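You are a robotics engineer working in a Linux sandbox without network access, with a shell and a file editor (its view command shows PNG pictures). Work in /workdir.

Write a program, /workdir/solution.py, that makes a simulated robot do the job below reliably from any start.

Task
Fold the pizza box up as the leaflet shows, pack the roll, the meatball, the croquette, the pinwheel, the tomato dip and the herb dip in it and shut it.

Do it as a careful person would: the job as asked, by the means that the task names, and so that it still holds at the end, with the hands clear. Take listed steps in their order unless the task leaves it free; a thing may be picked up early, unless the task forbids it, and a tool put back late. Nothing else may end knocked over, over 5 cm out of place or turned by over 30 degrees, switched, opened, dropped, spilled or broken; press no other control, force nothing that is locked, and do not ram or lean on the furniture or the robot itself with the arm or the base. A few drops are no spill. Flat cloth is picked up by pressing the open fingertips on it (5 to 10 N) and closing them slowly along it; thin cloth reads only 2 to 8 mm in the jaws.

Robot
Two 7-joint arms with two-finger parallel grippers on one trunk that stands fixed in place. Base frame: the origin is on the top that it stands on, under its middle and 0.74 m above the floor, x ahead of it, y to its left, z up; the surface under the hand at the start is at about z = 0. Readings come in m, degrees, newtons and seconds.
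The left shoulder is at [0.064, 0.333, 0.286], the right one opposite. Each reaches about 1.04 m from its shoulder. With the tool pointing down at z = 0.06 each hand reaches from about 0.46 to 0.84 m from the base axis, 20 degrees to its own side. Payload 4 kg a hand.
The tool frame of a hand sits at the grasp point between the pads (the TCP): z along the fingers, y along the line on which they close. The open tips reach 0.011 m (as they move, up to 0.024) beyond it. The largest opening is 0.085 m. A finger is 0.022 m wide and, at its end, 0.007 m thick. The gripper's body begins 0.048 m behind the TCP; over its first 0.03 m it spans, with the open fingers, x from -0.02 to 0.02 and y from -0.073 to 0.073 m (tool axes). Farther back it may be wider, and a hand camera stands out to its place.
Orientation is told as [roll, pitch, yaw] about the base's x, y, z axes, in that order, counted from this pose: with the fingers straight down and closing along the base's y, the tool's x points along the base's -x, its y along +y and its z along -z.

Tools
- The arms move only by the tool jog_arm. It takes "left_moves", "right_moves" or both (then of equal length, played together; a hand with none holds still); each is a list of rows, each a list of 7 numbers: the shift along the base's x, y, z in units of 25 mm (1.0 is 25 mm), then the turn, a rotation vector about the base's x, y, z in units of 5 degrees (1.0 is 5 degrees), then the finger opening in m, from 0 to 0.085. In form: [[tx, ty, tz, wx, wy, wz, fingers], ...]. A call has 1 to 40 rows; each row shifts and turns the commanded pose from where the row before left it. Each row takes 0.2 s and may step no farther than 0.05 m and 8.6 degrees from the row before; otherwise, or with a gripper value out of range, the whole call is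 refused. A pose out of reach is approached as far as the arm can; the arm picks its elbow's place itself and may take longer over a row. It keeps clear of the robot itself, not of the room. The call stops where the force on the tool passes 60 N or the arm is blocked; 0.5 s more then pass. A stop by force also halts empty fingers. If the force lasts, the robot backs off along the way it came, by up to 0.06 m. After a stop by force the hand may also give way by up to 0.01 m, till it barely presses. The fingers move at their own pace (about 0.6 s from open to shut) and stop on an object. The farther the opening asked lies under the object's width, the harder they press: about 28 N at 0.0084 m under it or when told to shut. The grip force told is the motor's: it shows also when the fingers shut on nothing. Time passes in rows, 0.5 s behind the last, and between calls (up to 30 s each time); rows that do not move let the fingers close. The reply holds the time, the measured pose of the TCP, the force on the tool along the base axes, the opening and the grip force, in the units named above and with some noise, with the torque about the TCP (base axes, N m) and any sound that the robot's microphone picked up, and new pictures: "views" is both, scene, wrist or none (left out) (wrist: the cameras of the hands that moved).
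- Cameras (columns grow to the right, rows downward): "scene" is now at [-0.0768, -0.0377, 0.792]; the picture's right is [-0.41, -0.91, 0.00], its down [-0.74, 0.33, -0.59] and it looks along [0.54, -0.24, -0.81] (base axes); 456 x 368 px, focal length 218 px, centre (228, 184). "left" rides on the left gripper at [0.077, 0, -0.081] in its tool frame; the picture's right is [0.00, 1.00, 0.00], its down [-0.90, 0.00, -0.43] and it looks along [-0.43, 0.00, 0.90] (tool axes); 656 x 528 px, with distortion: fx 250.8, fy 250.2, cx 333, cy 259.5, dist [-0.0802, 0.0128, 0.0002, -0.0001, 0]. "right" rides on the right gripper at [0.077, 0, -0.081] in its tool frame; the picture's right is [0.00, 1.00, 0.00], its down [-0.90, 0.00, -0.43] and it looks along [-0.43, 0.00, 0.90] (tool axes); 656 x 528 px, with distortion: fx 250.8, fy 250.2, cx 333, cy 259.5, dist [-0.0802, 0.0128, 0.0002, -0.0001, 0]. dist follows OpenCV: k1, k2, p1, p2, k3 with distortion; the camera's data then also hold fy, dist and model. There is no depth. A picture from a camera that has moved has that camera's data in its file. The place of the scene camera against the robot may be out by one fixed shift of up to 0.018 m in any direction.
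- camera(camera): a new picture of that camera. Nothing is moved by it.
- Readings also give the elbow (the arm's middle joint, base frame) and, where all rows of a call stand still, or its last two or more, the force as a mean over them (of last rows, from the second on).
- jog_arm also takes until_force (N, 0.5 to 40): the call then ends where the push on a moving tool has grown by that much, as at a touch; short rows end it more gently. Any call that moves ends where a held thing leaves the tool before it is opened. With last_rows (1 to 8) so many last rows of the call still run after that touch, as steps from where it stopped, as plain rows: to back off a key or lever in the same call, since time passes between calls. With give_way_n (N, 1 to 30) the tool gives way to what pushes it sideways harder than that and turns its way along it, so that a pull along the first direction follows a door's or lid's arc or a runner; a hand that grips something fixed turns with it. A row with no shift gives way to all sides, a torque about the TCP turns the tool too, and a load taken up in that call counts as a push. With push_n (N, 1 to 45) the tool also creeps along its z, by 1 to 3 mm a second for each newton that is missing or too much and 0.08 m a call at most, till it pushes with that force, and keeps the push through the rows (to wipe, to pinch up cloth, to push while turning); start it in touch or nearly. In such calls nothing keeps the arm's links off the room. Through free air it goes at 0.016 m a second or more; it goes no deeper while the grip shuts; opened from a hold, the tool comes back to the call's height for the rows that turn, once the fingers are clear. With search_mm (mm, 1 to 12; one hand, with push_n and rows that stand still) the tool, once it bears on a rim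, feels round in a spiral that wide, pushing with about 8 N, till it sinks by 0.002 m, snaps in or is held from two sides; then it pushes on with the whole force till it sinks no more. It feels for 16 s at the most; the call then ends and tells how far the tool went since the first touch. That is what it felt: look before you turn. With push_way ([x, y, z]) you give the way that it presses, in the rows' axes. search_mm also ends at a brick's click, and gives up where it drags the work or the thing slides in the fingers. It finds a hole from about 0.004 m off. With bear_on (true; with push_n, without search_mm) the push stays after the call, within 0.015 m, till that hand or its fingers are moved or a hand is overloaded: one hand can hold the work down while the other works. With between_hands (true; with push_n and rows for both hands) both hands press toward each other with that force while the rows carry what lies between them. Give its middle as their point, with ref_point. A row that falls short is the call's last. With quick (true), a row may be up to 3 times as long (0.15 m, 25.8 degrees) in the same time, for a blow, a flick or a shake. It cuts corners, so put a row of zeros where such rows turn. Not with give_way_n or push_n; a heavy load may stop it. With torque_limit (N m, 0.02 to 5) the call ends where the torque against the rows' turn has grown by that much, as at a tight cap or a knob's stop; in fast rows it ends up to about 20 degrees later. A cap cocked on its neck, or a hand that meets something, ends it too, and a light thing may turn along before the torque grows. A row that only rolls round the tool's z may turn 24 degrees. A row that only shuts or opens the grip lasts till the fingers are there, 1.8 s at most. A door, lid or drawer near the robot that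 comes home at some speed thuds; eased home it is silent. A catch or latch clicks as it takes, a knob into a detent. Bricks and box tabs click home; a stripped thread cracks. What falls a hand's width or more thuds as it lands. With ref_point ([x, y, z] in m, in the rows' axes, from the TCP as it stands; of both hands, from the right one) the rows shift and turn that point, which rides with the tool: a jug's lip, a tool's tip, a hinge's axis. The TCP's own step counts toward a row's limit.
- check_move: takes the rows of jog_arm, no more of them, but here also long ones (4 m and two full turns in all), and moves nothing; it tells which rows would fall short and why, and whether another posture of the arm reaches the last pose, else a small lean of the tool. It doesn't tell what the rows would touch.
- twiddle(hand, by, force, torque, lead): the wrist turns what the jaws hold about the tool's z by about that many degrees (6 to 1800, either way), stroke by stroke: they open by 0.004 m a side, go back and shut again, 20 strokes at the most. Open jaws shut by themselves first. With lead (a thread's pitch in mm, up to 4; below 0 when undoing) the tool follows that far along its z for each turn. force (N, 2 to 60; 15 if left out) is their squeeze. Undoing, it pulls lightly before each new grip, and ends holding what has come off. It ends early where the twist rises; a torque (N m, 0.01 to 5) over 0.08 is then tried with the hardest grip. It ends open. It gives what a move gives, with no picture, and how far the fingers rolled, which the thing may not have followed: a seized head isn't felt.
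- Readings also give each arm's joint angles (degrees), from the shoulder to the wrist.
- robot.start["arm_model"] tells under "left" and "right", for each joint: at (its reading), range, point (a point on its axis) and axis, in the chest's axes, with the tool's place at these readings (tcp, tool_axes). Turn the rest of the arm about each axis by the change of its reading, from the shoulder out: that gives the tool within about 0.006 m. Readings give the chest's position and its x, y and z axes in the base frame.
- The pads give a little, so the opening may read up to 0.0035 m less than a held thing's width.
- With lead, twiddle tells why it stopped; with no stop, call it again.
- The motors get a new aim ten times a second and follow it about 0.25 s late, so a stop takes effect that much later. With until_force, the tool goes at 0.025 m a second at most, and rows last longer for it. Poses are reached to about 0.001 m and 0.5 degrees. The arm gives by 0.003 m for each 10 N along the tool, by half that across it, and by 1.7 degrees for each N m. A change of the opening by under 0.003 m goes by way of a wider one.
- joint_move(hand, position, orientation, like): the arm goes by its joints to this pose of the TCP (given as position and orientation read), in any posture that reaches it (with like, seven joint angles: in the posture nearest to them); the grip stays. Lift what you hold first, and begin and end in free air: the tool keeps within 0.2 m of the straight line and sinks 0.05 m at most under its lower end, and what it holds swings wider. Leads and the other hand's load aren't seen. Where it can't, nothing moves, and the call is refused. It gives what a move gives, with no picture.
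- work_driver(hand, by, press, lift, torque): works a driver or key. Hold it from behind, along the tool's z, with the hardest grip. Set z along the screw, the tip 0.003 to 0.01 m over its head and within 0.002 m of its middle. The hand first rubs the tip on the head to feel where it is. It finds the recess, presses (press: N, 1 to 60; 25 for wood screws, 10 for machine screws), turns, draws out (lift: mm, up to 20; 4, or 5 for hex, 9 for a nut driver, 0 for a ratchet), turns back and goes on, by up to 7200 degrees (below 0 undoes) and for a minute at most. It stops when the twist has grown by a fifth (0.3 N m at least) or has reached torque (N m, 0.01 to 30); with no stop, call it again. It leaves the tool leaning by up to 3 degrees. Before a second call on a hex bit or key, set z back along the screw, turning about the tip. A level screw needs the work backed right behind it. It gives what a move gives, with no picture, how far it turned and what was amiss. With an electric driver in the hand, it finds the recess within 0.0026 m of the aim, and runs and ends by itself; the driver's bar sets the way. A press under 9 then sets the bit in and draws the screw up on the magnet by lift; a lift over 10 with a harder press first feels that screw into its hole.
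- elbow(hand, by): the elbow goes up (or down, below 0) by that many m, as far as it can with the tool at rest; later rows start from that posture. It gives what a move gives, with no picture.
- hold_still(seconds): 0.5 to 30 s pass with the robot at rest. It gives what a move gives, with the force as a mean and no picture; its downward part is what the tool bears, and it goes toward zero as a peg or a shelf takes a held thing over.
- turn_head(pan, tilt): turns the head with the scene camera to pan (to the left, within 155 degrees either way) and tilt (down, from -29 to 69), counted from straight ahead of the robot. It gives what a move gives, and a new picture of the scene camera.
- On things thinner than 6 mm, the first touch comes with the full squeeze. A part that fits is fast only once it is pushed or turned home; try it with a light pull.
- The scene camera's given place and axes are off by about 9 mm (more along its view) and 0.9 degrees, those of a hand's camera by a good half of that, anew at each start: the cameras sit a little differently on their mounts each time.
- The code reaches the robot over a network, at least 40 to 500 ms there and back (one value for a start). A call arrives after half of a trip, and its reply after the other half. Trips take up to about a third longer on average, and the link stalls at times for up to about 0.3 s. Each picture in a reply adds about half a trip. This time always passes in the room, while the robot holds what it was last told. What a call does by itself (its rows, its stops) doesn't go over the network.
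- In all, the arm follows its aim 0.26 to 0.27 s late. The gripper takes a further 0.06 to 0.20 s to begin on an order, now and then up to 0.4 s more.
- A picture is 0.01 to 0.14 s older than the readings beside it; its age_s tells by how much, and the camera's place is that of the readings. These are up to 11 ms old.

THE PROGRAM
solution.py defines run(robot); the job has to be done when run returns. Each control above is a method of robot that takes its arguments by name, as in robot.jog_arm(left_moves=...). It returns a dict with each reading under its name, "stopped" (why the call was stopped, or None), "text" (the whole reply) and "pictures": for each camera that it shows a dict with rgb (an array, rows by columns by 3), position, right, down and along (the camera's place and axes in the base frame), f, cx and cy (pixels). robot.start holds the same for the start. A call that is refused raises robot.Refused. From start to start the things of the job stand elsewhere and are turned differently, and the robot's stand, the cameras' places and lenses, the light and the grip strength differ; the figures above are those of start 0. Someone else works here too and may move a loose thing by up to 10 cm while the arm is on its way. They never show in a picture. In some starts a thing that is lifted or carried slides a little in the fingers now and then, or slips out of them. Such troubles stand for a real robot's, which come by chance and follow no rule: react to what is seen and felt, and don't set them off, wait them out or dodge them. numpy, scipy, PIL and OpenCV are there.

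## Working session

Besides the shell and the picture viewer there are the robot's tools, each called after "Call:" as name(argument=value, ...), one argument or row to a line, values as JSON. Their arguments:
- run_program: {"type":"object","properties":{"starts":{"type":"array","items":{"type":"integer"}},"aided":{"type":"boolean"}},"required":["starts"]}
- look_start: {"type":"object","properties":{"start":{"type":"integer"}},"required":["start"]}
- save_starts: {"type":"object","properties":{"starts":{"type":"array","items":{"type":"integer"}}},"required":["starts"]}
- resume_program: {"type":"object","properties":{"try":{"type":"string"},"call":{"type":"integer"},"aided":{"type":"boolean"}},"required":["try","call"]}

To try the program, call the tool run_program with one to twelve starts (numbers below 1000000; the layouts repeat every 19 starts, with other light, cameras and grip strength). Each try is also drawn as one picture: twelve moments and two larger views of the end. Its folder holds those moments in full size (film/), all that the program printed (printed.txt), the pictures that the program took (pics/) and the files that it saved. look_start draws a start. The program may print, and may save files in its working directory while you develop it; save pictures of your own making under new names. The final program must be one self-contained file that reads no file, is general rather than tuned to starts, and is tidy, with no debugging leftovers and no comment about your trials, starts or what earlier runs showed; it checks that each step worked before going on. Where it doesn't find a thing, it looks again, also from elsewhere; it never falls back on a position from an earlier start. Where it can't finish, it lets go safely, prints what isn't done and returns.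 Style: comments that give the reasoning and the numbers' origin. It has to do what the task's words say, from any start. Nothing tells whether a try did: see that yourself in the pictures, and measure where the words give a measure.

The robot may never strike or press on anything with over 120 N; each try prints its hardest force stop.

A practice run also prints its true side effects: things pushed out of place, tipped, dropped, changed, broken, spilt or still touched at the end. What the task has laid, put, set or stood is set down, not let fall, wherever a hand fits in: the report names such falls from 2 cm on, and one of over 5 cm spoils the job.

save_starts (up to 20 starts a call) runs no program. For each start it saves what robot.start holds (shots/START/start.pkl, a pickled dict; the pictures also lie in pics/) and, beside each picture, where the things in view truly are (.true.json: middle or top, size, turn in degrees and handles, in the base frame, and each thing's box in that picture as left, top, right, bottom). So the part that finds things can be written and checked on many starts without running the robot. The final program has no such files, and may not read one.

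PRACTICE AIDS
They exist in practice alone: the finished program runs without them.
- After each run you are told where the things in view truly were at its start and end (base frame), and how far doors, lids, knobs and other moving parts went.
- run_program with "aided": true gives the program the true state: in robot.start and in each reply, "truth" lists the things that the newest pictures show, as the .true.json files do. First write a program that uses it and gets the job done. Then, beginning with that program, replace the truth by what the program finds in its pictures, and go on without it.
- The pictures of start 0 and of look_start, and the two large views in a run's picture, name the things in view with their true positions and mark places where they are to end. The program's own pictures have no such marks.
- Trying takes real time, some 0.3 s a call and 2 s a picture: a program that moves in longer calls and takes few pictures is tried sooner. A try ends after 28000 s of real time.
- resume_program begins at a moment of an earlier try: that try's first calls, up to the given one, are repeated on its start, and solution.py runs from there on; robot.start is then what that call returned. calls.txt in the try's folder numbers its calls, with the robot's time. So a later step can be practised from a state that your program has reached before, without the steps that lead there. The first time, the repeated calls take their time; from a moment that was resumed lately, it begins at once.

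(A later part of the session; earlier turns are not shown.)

```bash
cd /workdir
echo 4; ./lc 056_4 120 182 | grep -v prise; echo 0; ./lc 056_0 190 214; echo 11; ./lc 056_11 463 478 all; echo 17; ./lc 056_17 50 66 all
```

```text
4
L#120 (383,259,34.0) met92/92 err[1. -0.7] 0.1 LS=47(52) LBE=-8(-7)
L#133 (383,259,33.6) met96 err[-0.4 -0.6] -0.1
L#149 (381,258,33.9) met95 err[-0.6 -0.6] -0.1 RS=27(27)
-#150 push_up l[82.7 -0.4 21.8] F[6.4 3.1 11.5] 
-#151 fold_side l[81.1 -0.5 19.] F[3.5 2.1 17.9] 
-#152 fold_side l[78.4 -0.7 13.2] F[0.2 1.8 13.9] 
L#157 (381,259,33.9) met96 err[-0.1 -0.4] -0.1 RS=84(85) RFE=-33(-34) RBE=-32(-34)
== fold up the right side at call 157
L#164 (381,258,34.0) met96 err[-0.5 -0.7] -0.1
L#172 (381,259,34.0) met97 err[-0.2 -0.3] 0.1
-#173 fold_ear r[-143.6 -80.2 9.5] F[-18.2 -3.4 10.8] 
!#174 fold_ear r[-95.3 -114.8 7.1] F[0.3 0.5 -0.2] stopped in row 13 (left hand): the force on the tool passed its limit at 60 N (the readings are fro
FAILED #174 fold in the left front ear : a move was stopped: stopped in row 13 (left hand): the force on the tool passed its limit at 60 N (the readin
L#180 (409,274,51.0) met97 err[-0. -0.5] -0.0 LS=40(40)
0
L#192 (352,-112,171.0) met96 err[-0.1 0.4] -0.1
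L#201 (351,-112,171.1) met87/86 err[0.5 0.5] 0.1
-#203 fold_ear l[78. -51.2 6.1] F[-1.3 -12.3 1.1] 
L#208 (347,-132,-176.7) met95 err[-0.1 0.5] -0.2 LFE=96(91) RS=86(88) RFE=51(52)
FAILED #208 fold in the right front ear : the box is not where it was
L#213 (346,-132,-176.6) met95 err[0. 0.6] 0.1
PLAN 21s (346,-132,-177) 1 | (366,-272,15) 8 | (306,-32,177) 11
11
L#463 (445,-233,156.9) met94 err[-3.6 1.6] -1.2 FW=87(89) WT=70(81) IW=88(98) LFE=82(90)
== roll the front wall over and lock it at call 463
.#464 rise r[-38.4 23.8 7.5] F[-0.2 0.5 1.2] 
.#465 rise r[-38.3 24.1 76.] F[-0.1 -0.1 0.7] 
.#466 retreat r[-21.7 280.9 330.2] JM[-27 4 3 94 0 82 -59]
.#467 approach l[-0.4 198.1 74.8] JM[71 63 2 46 8 48 -22]
L#470 (441,-230,158.0) met96 err[0.5 0.2] -0.3 LS=89
.#471 bear_on l[0.5 197.3 11.5] F[-0.3 0.6 -0.5] 
.#472 press l[-0.8 198.8 7.] F[2.3 -3.3 9.1] 
.#473 press l[-0.7 198.9 6.9] F[4.9 -5.4 17.2] 
.#474 press l[-0.8 198.9 6.9] F[4.3 -4.7 23.5] 
.#475 press l[-0.7 198.9 6.9] F[3.2 -4.8 29.5] 
!#476 press l[-0.6 198.9 7.6] F[0.9 -0.5 1.2] stopped in row 5 (left hand): the arm was blocked; 
FAILED #476 start the crease of the left wing : a move was stopped: stopped in row 5 (left hand): the arm was blocked; 
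.#477 rise l[-0.4 199. 74.4] F[-0.2 0.5 0.2] 
17
.#50 lower r[347.8 220.5 19.9] w48.2 F[0.4 0.6 -1.3] 
!#51 lower r[348.3 221.7 12.9] w48.2 F[0.4 0.6 0.2] stopped in row 9 (right hand): the force on the tool changed by as much as was asked; 
.#52 set_down r[349. 221.3 14.8] w59.0 F[-0.8 0.1 0.1] 
.#53 rise r[347.6 223.6 91.3] w59.0 F[0.4 -0.8 -0.6] 
.#54 approach l[555.9 -447. 349.9] w65.2 F[0.4 0.1 0.3] 
.#55 approach l[193. -257.7 89.6] JM[48 33 0 102 0 45 7]
T#56 tom(362,-8)e1.3
.#57 pick_up l[193.1 -259.6 44.4] w65.2 F[-0.8 0. -0.6] 
.#58 lower l[193.3 -259. 16.] w65.2 F[-0.4 0.1 -0.4] 
.#59 pick_up l[193.4 -258.7 9.8] F[0.9 -0.6 -1.1] 
FAILED #59 cleared : the tomato dip is not between the fingers
.#60 rise l[192.7 -259. 90.1] F[0.2 -1. 0.1] 
L#63 (239,-305,120.8) met95 err[0.4 -0.6] 0.2
PLAN 32s (239,-305,121) 1 | (359,-125,169) 11 | (299,-125,-155) 3 | (359,-45,163) 9
.#64 approach l[191.5 -260.1 90.2] w65.5 F[-0.5 -0.5 0.7] 
T#65 tom(329,-76)e0.5
.#66 approach l[150.6 -194.2 89.9] JM[56 37 -1 94 0 49 0]
```

```bash
cd /workdir && echo 8; ./lc 056_8 82 107;  ./lc 056_8 415 464 | cut -c1-100
```

```text
8
-#82 prise l[-154.3 -0.1 -0.] F[1.3 1.3 5.1] 
-#83 prise l[-147. -0.6 0.1] F[-8.1 2.1 0.6] 
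-#84 prise l[-146.7 -0.4 0.9] F[-12. -1.1 -0.3] 
-#85 prise l[-145.8 -0.3 1.] F[-12.9 0.7 -0.2] 
-#86 prise l[-145.6 -0.3 1.3] F[-15. -0.1 0.2] 
-#87 prise l[-144.4 -0.2 6.1] F[-15.7 -0.8 -1.2] 
-#88 prise l[-143.1 0. 9.8] F[-16.1 -1.1 -1.9] 
-#89 prise l[-142. -0.1 13.3] F[-14.8 0.6 -0.2] 
-#90 prise l[-140. -0.1 17.8] F[-15.3 0.2 1.1] 
-#91 prise l[-137.3 -0.1 22.6] F[-14.3 1. 3.1] 
-#92 prise l[-133.7 -0.1 27.3] F[-13.9 0.4 4.4] 
-#93 prise l[-130.1 -0.2 30.9] F[-11.6 -0.2 7.] 
-#94 prise l[-125.9 -0.2 33.8] F[-11.3 1.8 8.7] 
L#98 (193,69,74.4) met96 err[-0.4 -1.1] 0.1 LS=28(27)
-#99 push_up l[-82.2 -0.4 21.2] F[-5.4 0.6 12.1] 
-#100 fold_side l[-80.4 -0.5 18.5] F[-2.4 0.5 17.] 
-#101 fold_side l[-77.8 -0.5 13.4] F[-0.4 -1.2 14.9] 
L#106 (193,69,74.4) met88/89/88/92 err[-0.3 -0.7] -0.0 LS=41(86) LFE=-4(-34) LBE=8(-34)
FAILED #106 fold up the left side : the left side rests at only 41 degrees
L#416 (251,111,33.0) met91/91 err[-0.3 -0.8] -0.4
-#417 prise r[-141.2 183.4 -0.] F[0. -0.7 4.6] 
-#418 prise r[-134.8 183.8 0.1] F[-7.1 -1.1 4.3] 
-#419 prise r[-134.8 183.8 0.1] F[-12.3 -1.8 5.4] 
-#420 prise r[-134.7 183.7 0.1] F[-14.1 -0.2 5.2] 
-#421 prise r[-134.7 183.7 0.4] F[-13.7 1.1 0.8] 
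-#422 prise r[-134.5 183.5 2.5] F[-17.3 2.4 -0.4] 
-#423 prise r[-134. 183.5 5.4] F[-16. -0.1 -1.4] 
-#424 prise r[-133.2 183.7 7.8] F[-17. 0.4 -2.3] 
-#425 prise r[-132. 183.5 12.6] F[-15.2 0.5 1.1] 
-#426 prise r[-129.6 183.4 17.2] F[-16.1 -1.9 2.8] 
-#427 prise r[-125.6 183.4 22.4] F[-13.4 -0.3 4.] 
-#428 prise r[-120.8 183.5 26.2] F[-12.2 -2.3 9.6] 
L#432 (252,111,33.1) met90/91/90/91 err[-0.6 -0.4] 0.1 WT=74(81) LW=26(26)
-#433 push_up r[-120.2 183.2 15.9] F[-4.9 -1. -0.8] 
L#438 (252,111,33.1) met83/83/83/83 err[-0.5 -0.4] 0.1 WT=74(81) LW=6(28)
FAILED #438 start the crease of the left wing : the left wing rests at only 6 degrees
-#439 rise l[45.4 198.4 9.1] F[-0.3 0.6 1.9] 
L#443 (252,111,33.0) met92/91 err[-0.5 -0.1] -0.1 LW=27(28)
PLAN 21s (252,111,33) 1 | (252,191,-171) 5 | (232,31,171) 8
L#446 (252,111,33.0) met91/92 err[-0.6 -0.1] -0.1
L#453 (252,111,33.2) met76/83 err[-0.5 -0.5] 0.0 WT=74(81) LW=9(28)
-#454 prise r[-141.5 183.3 -0.2] F[0.4 0.7 2.1] 
-#455 prise r[-130.8 183. -0.1] F[-4. -0.1 2.7] 
-#456 prise r[-130.5 183.1 -0.2] F[-9.7 -3.2 6.9] 
-#457 prise r[-130.4 183.2 -0.2] F[-12.6 -1.2 7.6] 
-#458 prise r[-130.1 183.4 -0.] F[-16.3 -1.5 7.6] 
-#459 prise r[-122.3 182.5 2.4] F[-5.9 0.9 1.8] 
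-#460 prise r[-117.2 182.7 5.9] F[-7.1 1.2 2.3] 
-#461 prise r[-109.5 182.4 6.9] F[-4.5 0.7 3.] 
-#462 prise r[-104.1 182.4 7.9] F[-5. 0.3 1.] 
FAILED #463 start the crease of the left wing : the fingers slipped off the card's edge
```

```bash
cd /workdir && wc -l src/* && cat mk.sh ed.py
```

```text
   138 src/a_geometry.py
   240 src/b_arms.py
   104 src/c_box.py
   267 src/d_sight.py
    68 src/e_things.py
   108 src/f_room.py
   256 src/g_steps.py
   160 src/h_plan.py
   342 src/i_worker.py
   311 src/j_job.py
  1994 total
#!/bin/bash
# mk.sh [stop=TEXT] [detail=f,g] [RUN CALL]
cd /workdir; python3 - "$@" <<'P'
import sys,pickle,glob,zlib
o=dict(x.split('=',1) for x in sys.argv[1:] if '=' in x); a=[x for x in sys.argv[1:] if '=' not in x]; r=None
if a:
    h=pickle.load(open('runs/'+a[0].replace('_','_start')+'/hist.pkl','rb')); r=zlib.compress(pickle.dumps((h[int(a[1])],h['room'])))
open('solution.py','w').write(''.join(open(f).read() for f in sorted(glob.glob('src/[a-j]*.py')))+f'RESUME={r!r}\nSTOP={o.get("stop")!r}\nDETAIL={o.get("detail","").split(",")!r}\n'+open('dev/harness.py').read())
P
python3 -m py_compile solution.py
def sub(f,a,b,n=1):
    p='/workdir/'+(f if '/' in f else [x for x in __import__('glob').glob('src/'+f+'_*.py')][0]); s=open(p).read()
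    assert s.count(a)==n,(f,s.count(a),a[:60]); open(p,'w').write(s.replace(a,b))
def between(f,a,b,new):
    p='/workdir/'+(f if '/' in f else [x for x in __import__('glob').glob('src/'+f+'_*.py')][0]); s=open(p).read()
    assert s.count(a)==1,(f,s.count(a),a[:60]); i=s.index(a); j=s.index(b,i+1) if b else len(s); open(p,'w').write(s[:i]+new+s[j:])
```

```bash
cd /workdir && cat src/a_geometry.py src/b_arms.py
```

```text
"""Fold a pizza box from its flat blank, pack six things in it and shut it.

Lengths are in mm, angles in degrees and forces in N throughout.
"""
import itertools
import re
from collections import namedtuple

import cv2
import numpy as np
from scipy import ndimage, sparse
from scipy.linalg import block_diag
from scipy.optimize import linear_sum_assignment
from scipy.sparse.csgraph import dijkstra
from scipy.spatial.transform import Rotation


class Failed(Exception):
    """A step did not work."""


class Blocked(Failed):
    """There is no free way for an arm."""


# ---------------------------------------------------------------- geometry

HANDS = ("left", "right")
OTHER = {"left": "right", "right": "left"}
OPEN = 85.0
X, Y, Z = np.eye(3)

# tip: the point midway between the fingertips' ends; R: the tool's axes; w: the opening.
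# The fields may also be arrays that hold many poses.
Pose = namedtuple("Pose", "tip R w")


def vec(*values):
    return np.array(values, float)


def sind(angle):
    return np.sin(np.radians(angle))


def cosd(angle):
    return np.cos(np.radians(angle))


def dot(a, b):
    return np.einsum("...i,...i", a, b)


def norm(v):
    return np.sqrt(dot(v, v))


def unit(v):
    return v / np.maximum(norm(v), 1e-9)[..., None]


def wrap(angle):
    return (angle + 180) % 360 - 180


def azimuth(v):
    return np.degrees(np.arctan2(v[1], v[0]))


def turn(axis, angle=1.0):
    return Rotation.from_rotvec(np.multiply.outer(angle, axis), degrees=True).as_matrix()


def turn_between(first, second):
    return Rotation.from_matrix(second @ first.T).as_rotvec(degrees=True)


def down(camera, lean=0.0, toward=0.0):
    """Fingers down, the camera on the side `camera`, the wrist leaning to the side `toward`."""
    return turn(vec(-sind(toward), cosd(toward), 0), lean) @ turn(Z, camera) @ np.diag([1.0, -1.0, -1.0])


def tip_reach(w):
    """Fingertips beyond the TCP: 11 open, 24 shut, on the arc of a 57.5 mm link."""
    return np.sqrt(57.5 ** 2 - (w / 2 - 5.5) ** 2) - 33.0


def tcp_of(pose):
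    return pose.tip - pose.R[..., 2] * np.asarray(tip_reach(pose.w))[..., None]


def with_opening(pose, w):
    """The same TCP with another opening."""
    return Pose(tcp_of(pose) + pose.R[:, 2] * tip_reach(w), pose.R, w)


def shifted(pose, by):
    return pose._replace(tip=pose.tip + by)


def raised(pose, z):
    """The pose lifted straight up until the fingertips are at least that high."""
    return shifted(pose, Z * np.maximum(z - pose.tip[..., 2:], 0))


def blend(a, b, t):
    return Pose(a.tip + (b.tip - a.tip) * t, turn(turn_between(a.R, b.R), t) @ a.R, a.w + (b.w - a.w) * t)


def stack(poses):
    return poses if isinstance(poses, Pose) else Pose(*(np.array(field, float) for field in zip(*poses)))


def disc(radius):
    return cv2.getStructuringElement(cv2.MORPH_ELLIPSE, (2 * int(radius) + 1,) * 2)


class Frame:
    """A frame turned about the vertical."""

    def __init__(self, origin=(0, 0), yaw=0.0):
        self.origin = vec(*origin, 0)[:3]
        self.yaw = wrap(yaw)
        self.R = turn(Z, yaw)

    def point(self, local):
        return np.asarray(local, float) @ self.R.T + self.origin

    def local(self, point):
        return (np.asarray(point, float) - self.origin) @ self.R

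    def pose(self, tip, R, w=0.0):
        return Pose(self.point(tip), self.R @ R, w)

    def child(self, origin, yaw=0.0):
        return Frame(self.point(vec(*origin, 0)[:3]), self.yaw + yaw)


# ---------------------------------------------------------------- the arms

# From robot.start["arm_model"] with all joints at zero: a ball shoulder, an elbow and a ball wrist.
UPPER_ARM, FOREARM, WRIST_TO_TCP = 420.8, 314.3, 309.5
SIDE = {"left": 1, "right": -1}
SHOULDER = {hand: vec(60, 330 * SIDE[hand], 285.8) for hand in HANDS}
JOINT_LIMITS = vec(170, 121, 170, 144, 165, 115, 163)

# Balls that cover a hand, as seen by the other hand's camera:
# x, y, the share of the opening that adds to y, z from the TCP when shut, radius.
FINGER_BALLS = np.array([(0, 4, .5, 13, 11), (0, 5, .5, -6, 13), (0, 16, .5, -26, 17),
                         (0, 34, .27, -45, 17), (0, 48, .1, -64, 16)])
HAND_BALLS = np.vstack([FINGER_BALLS, FINGER_BALLS * vec(1, -1, -1, 1, 1),
                        [(0, 0, 0, -68, 30), (0, 0, 0, -100, 41), (77, 0, 0, -92, 30), (55, 0, 0, -125, 25)],
                        [(0, 0, 0, z, 46) for z in (-140, -182, -225, -267, -WRIST_TO_TCP)]])
FOREARM_SHARES = np.linspace(0, 6 / 7, 7)[:, None]
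UPPER_ARM_SHARES = np.linspace(.4, .88, 5)[:, None]
RADII = np.r_[HAND_BALLS[:, 4], [48] * len(FOREARM_SHARES), [52] * len(UPPER_ARM_SHARES)]

# Balls (x, y, z, radius) that cover the arms' feet, the head's post with its foot, and the head.
BODY = np.array([(60, 330 * s, z, r) for s in (1, -1)
                 for z, r in ((0, 50), (45, 50), (90, 50), (135, 50), (180, 50), (230, 55), (286, 66))]
                + [(0, 0, 0, 57), (0, 0, 45, 57), (0, 0, 85, 50), (58, 0, 103, 30), (-100, 0, 790, 100)]
                + [(-5 - .14 * h, 0, 100 + h, 30) for h in range(0, 640, 40)], float)


def hand_balls(pose):
    x, y, share, z, _ = HAND_BALLS.T
    w = np.asarray(pose.w)[..., None]
    pulled_back = (tip_reach(0) - tip_reach(w)) * np.abs(2 * share)
    local = np.stack(np.broadcast_arrays(x, y + share * w, z - pulled_back), -1)
    return tcp_of(pose)[..., None, :] + local @ np.swapaxes(pose.R, -1, -2)


def link_balls(hand, elbow, pose):
    """The middles of the balls that cover an arm; their radii are RADII."""
    on_hand = hand_balls(pose)
    elbow, wrist = elbow[..., None, :], on_hand[..., -1:, :]
    return np.concatenate([on_hand, elbow + FOREARM_SHARES * (wrist - elbow),
                           SHOULDER[hand] + UPPER_ARM_SHARES * (elbow - SHOULDER[hand])], -2)


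def postures(hand, poses):
    """Joint angles, covering balls and spare reach for each pose, with the elbow straight up."""
    poses = stack(poses)
    shoulder, side, tool = SHOULDER[hand], SIDE[hand], poses.R[..., 2]
    wrist = tcp_of(poses) - WRIST_TO_TCP * tool
    span, line = norm(wrist - shoulder), unit(wrist - shoulder)
    along = (UPPER_ARM ** 2 - FOREARM ** 2 + span ** 2) / (2 * span)
    off = np.sqrt(np.maximum(UPPER_ARM ** 2 - along ** 2, 1))
    elbow = shoulder + along[..., None] * line + off[..., None] * unit(Z - line * line[..., 2:])
    upper, fore = unit(elbow - shoulder), unit(wrist - elbow)
    hinge, wrist_hinge = unit(np.cross(Z, line)), unit(np.cross(fore, tool))

    def angle(a, b, axis):
        return np.degrees(np.arctan2(dot(np.cross(a, b), axis), dot(a, b)))

    joints = np.stack([-side * angle(Y, hinge, Z), angle(Z, upper, hinge), 0 * span, angle(upper, fore, hinge),
                       side * angle(hinge, wrist_hinge, fore), angle(fore, tool, wrist_hinge),
                       side * angle(wrist_hinge, -poses.R[..., 1], tool)], -1)
    return joints, link_balls(hand, elbow, poses), UPPER_ARM + FOREARM - span


def arm_at(hand, joints, w):
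    """Forward kinematics: the elbow's place and the hand's pose."""
    q = joints * vec(-SIDE[hand], 1, SIDE[hand], 1, SIDE[hand], 1, SIDE[hand]) + vec(0, 0, 0, 0, 0, 0, 180)
    upper = Rotation.from_euler("ZY", q[..., :2], degrees=True).as_matrix()
    fore = upper @ Rotation.from_euler("ZY", q[..., 2:4], degrees=True).as_matrix()
    tool = fore @ Rotation.from_euler("ZYZ", q[..., 4:], degrees=True).as_matrix()
    elbow = SHOULDER[hand] + UPPER_ARM * upper[..., 2]
    tip = elbow + FOREARM * fore[..., 2] + (WRIST_TO_TCP + tip_reach(w)) * tool[..., 2]
    return elbow, Pose(tip, tool, w + 0 * tip[..., 0])


def gaps(balls, obstacles):
    """For each posture's balls, the smallest gap to the obstacle balls (x, y, z, radius)."""
    centres = obstacles[:, :3]
    squares = dot(balls, balls)[..., None] + dot(centres, centres) - 2 * balls @ centres.T
    return ((np.sqrt(np.maximum(squares, 0)) - obstacles[:, 3]).min(-1, initial=999) - RADII[:balls.shape[-2]]).min(-1)


def as_obstacle(balls):
    return np.c_[balls.reshape(-1, 3), np.resize(RADII[:balls.shape[-2]], balls.size // 3)]


def swept(hand, poses):
    """The room that an arm takes up in these poses, as obstacle balls."""
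    return as_obstacle(postures(hand, poses)[1])


class Arms:
    """Moves the two arms and keeps track of the poses that they were told."""

    def __init__(self, robot, room):
        self.robot = robot
        self.room = room
        self.reply = robot.start
        self.told = {hand: self.measured(hand) for hand in HANDS}
        self.clicks = 0
        self.load = None  # While a thing is carried: the hand, the thing's name and the pose where it was taken.

    def measured(self, hand):
        R = Rotation.from_euler("xyz", self.reply[hand + "_orientation"], degrees=True).as_matrix() @ down(180)
        w = self.reply[hand + "_width"] * 1000
        return Pose(np.array(self.reply[hand + "_position"]) * 1000 + R[:, 2] * tip_reach(w), R, w)

    def joints(self, hand):
        return np.array(self.reply[hand + "_joint angles"])

    def force(self, hand):
        return np.array(self.reply[hand + "_contact_force"])

    def elbow(self, hand):
        return np.array(self.reply[hand + "_elbow"]) * 1000

    def balls(self, hand):
        return as_obstacle(link_balls(hand, self.elbow(hand), self.measured(hand)))

    def ease(self, hand, poses, avoid=None, bent=12):
        """For each pose the smallest margin, mm or about as many degrees, to any limit or obstacle."""
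        joints, balls, spare = postures(hand, poses)
        margins = [((JOINT_LIMITS - np.abs(joints)) * vec(1, 1, 1, 4, 1, 2, 1)).min(-1),
                   (self.room.clearance(balls) - RADII).min(-1),
                   # A nearly straight wrist or elbow makes the joints race.
                   2 * (joints[..., 5] - bent), spare - 12]
        return np.min(margins + ([] if avoid is None else [gaps(balls, avoid)]), 0)

    def send(self, paths, **options):
        """One call with a pose for each row. Returns why it stopped, if it did."""
        for hand, path in paths.items():
            options[hand + "_moves"] = [
                np.r_[(tcp_of(pose) - tcp_of(last)) / 25, turn_between(last.R, pose.R) / 5,
                      np.clip(pose.w, 0, OPEN) / 1000].tolist() for last, pose in zip([self.told[hand]] + path, path)]
        self.reply = self.robot.jog_arm(**options)
        self.told.update({hand: path[-1] for hand, path in paths.items()})
        self.clicks += sum(heard.count("click") for heard in re.findall("heard:.*", self.reply["text"]))
        short = "out of reach" in self.reply["text"]
        # Rows count from the commanded pose, which a stop sets back to where the hands are.
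        for hand in HANDS if self.reply["stopped"] else paths if short else ():
            self.told[hand] = with_opening(self.measured(hand), self.told[hand].w)
        return self.reply["stopped"] or ("a pose was out of reach" if short else None)

    def play(self, paths):
        """Go through equally long paths of one pose a row."""
        while any(paths.values()):
            aims = dict(self.told)
            stopped = self.send({hand: path[:40] for hand, path in paths.items()})
            if not stopped:
                paths = {hand: path[40:] for hand, path in paths.items()}
            elif "left the tool" in stopped and not self.load:
                # Card that both fingers touch counts as held, so leaving it ends the call. Go on from there,
                # and let a hand that was pressing take up its push again.
                done = int(re.search(r"row (\d+)", stopped + " row 40").group(1))
                rest = {hand: paths[hand][min(done, len(paths[hand]) - 1):] if hand in paths else [aims[hand]]
                        for hand in HANDS}
                count = max(map(len, rest.values()))
                paths = {hand: [blend(self.told[hand], path[0], t)._replace(w=path[0].w) for t in (.25, .5, .75)]
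                         + path + path[-1:] * (count - len(path) + 1) for hand, path in rest.items()}
            else:
                raise Failed("a move was stopped: %s" % stopped)

    def move(self, hand, *poses, pace=25.0, rest=0):
        """Straight lines that start and end gently, at up to `pace` mm a row."""
        path, last = [], self.told[hand]
        for pose in poses:
            length, angle = norm(pose.tip - last.tip), norm(turn_between(last.R, pose.R))
            count = int(max(1.5 * length / pace, angle / 5, np.sqrt(length / 1.5), np.sqrt(angle))) + 1
            path += [blend(last, pose, t * t * (3 - 2 * t)) for t in np.arange(1, count + 1) / count]
            last = pose
        self.play({hand: path + path[-1:] * rest})

    def trace(self, hand, poses, pace=5.0, rest=2):
        """Through the poses at an even pace, for work in contact. Rows at rest give a mean force."""
        self.trace_both({hand: poses}, pace, rest)

    def trace_both(self, routes, pace=5.0, rest=2):
        paths = {hand: [self.told[hand]] for hand in routes}
        for poses in zip(*routes.values()):
            legs = [(path[-1], pose) for path, pose in zip(paths.values(), poses)]
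            count = int(max(max(norm(b.tip - a.tip) / pace, norm(turn_between(a.R, b.R)) / 4) for a, b in legs)) + 1
            for path, (a, b) in zip(paths.values(), legs):
                path += [blend(a, b, t) for t in np.arange(1, count + 1) / count]
        self.play({hand: path[1:] + path[-1:] * rest for hand, path in paths.items()})

    def grip(self, hand, w):
        """Set the opening with the TCP at rest; returns the opening reached."""
        self.play({hand: [with_opening(self.told[hand], w)] * 3})
        return self.measured(hand).w

    def swing(self, hand, pose):
        """A move by the joints, which ends with the elbow straight up."""
        orientation = Rotation.from_matrix(pose.R @ down(180).T).as_euler("xyz", degrees=True)
        try:
            self.reply = self.robot.joint_move(hand=hand, position=(tcp_of(pose) / 1000).tolist(),
                                               orientation=orientation.tolist(),
                                               like=postures(hand, pose)[0].tolist())
        except self.robot.Refused:
            self.trace(hand, [Pose(*fields) for fields in zip(*self.way(hand, [self.told[hand], pose]))], pace=25)
            return
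        self.told[hand] = pose
        if self.reply["stopped"]:
            self.told[hand] = with_opening(self.measured(hand), pose.w)
            raise Failed("a move was stopped: %s" % self.reply["stopped"])

    @staticmethod
    def way(hand, stops):
        """The poses along joint moves through these stops."""
        joints = postures(hand, stops)[0]
        legs = [np.linspace(a, b, int(np.max(np.abs(b - a) / vec(2, 2, 2, 3, 5, 4, 10))) + 3)[1:]
                for a, b in zip(joints, joints[1:])]
        return arm_at(hand, np.vstack(legs), stops[0].w)[1]

    def travel(self, hand, goals, floor, avoid=()):
        """Go to one of the goals, best the first, with the fingertips over `floor` and clear of the other arm."""
        start = self.told[hand]
        if norm(goals[0].tip - start.tip) + norm(turn_between(start.R, goals[0].R)) < 1:
            return
        avoid = np.vstack([self.balls(OTHER[hand]), *avoid])
        wanted = min(12, self.ease(hand, [start, goals[0]._replace(w=start.w)], avoid).min() - 3)
        random = np.random.default_rng(0)
        best_margin, best = -np.inf, None
        for attempt in range(900):
            # First the direct way, then ever wider detours from both of its ends.
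            goal, spread = goals[attempt // 20 % len(goals)]._replace(w=start.w), min(15 + 3 * attempt, 150)
            detours = [shifted(pose, random.normal(0, spread, 3) * vec(1, 1, 0) * random.uniform()
                               + Z * random.uniform(0, 2 * spread)) for pose in (start, goal)] if attempt else []
            if detours and self.ease(hand, detours, avoid).min() < wanted:
                continue
            way = self.way(hand, [start] + detours + [goal])
            margin = min(self.ease(hand, way, avoid, -90).min(), way.tip[:, 2].min() - floor + 20)
            if margin > best_margin:
                best_margin, best = margin, detours + [goal]
            if margin >= wanted:
                break
        if best_margin < min(wanted, 0):
            raise Blocked("no free way for the %s arm" % hand)
        for pose in best:
            self.swing(hand, pose)
```

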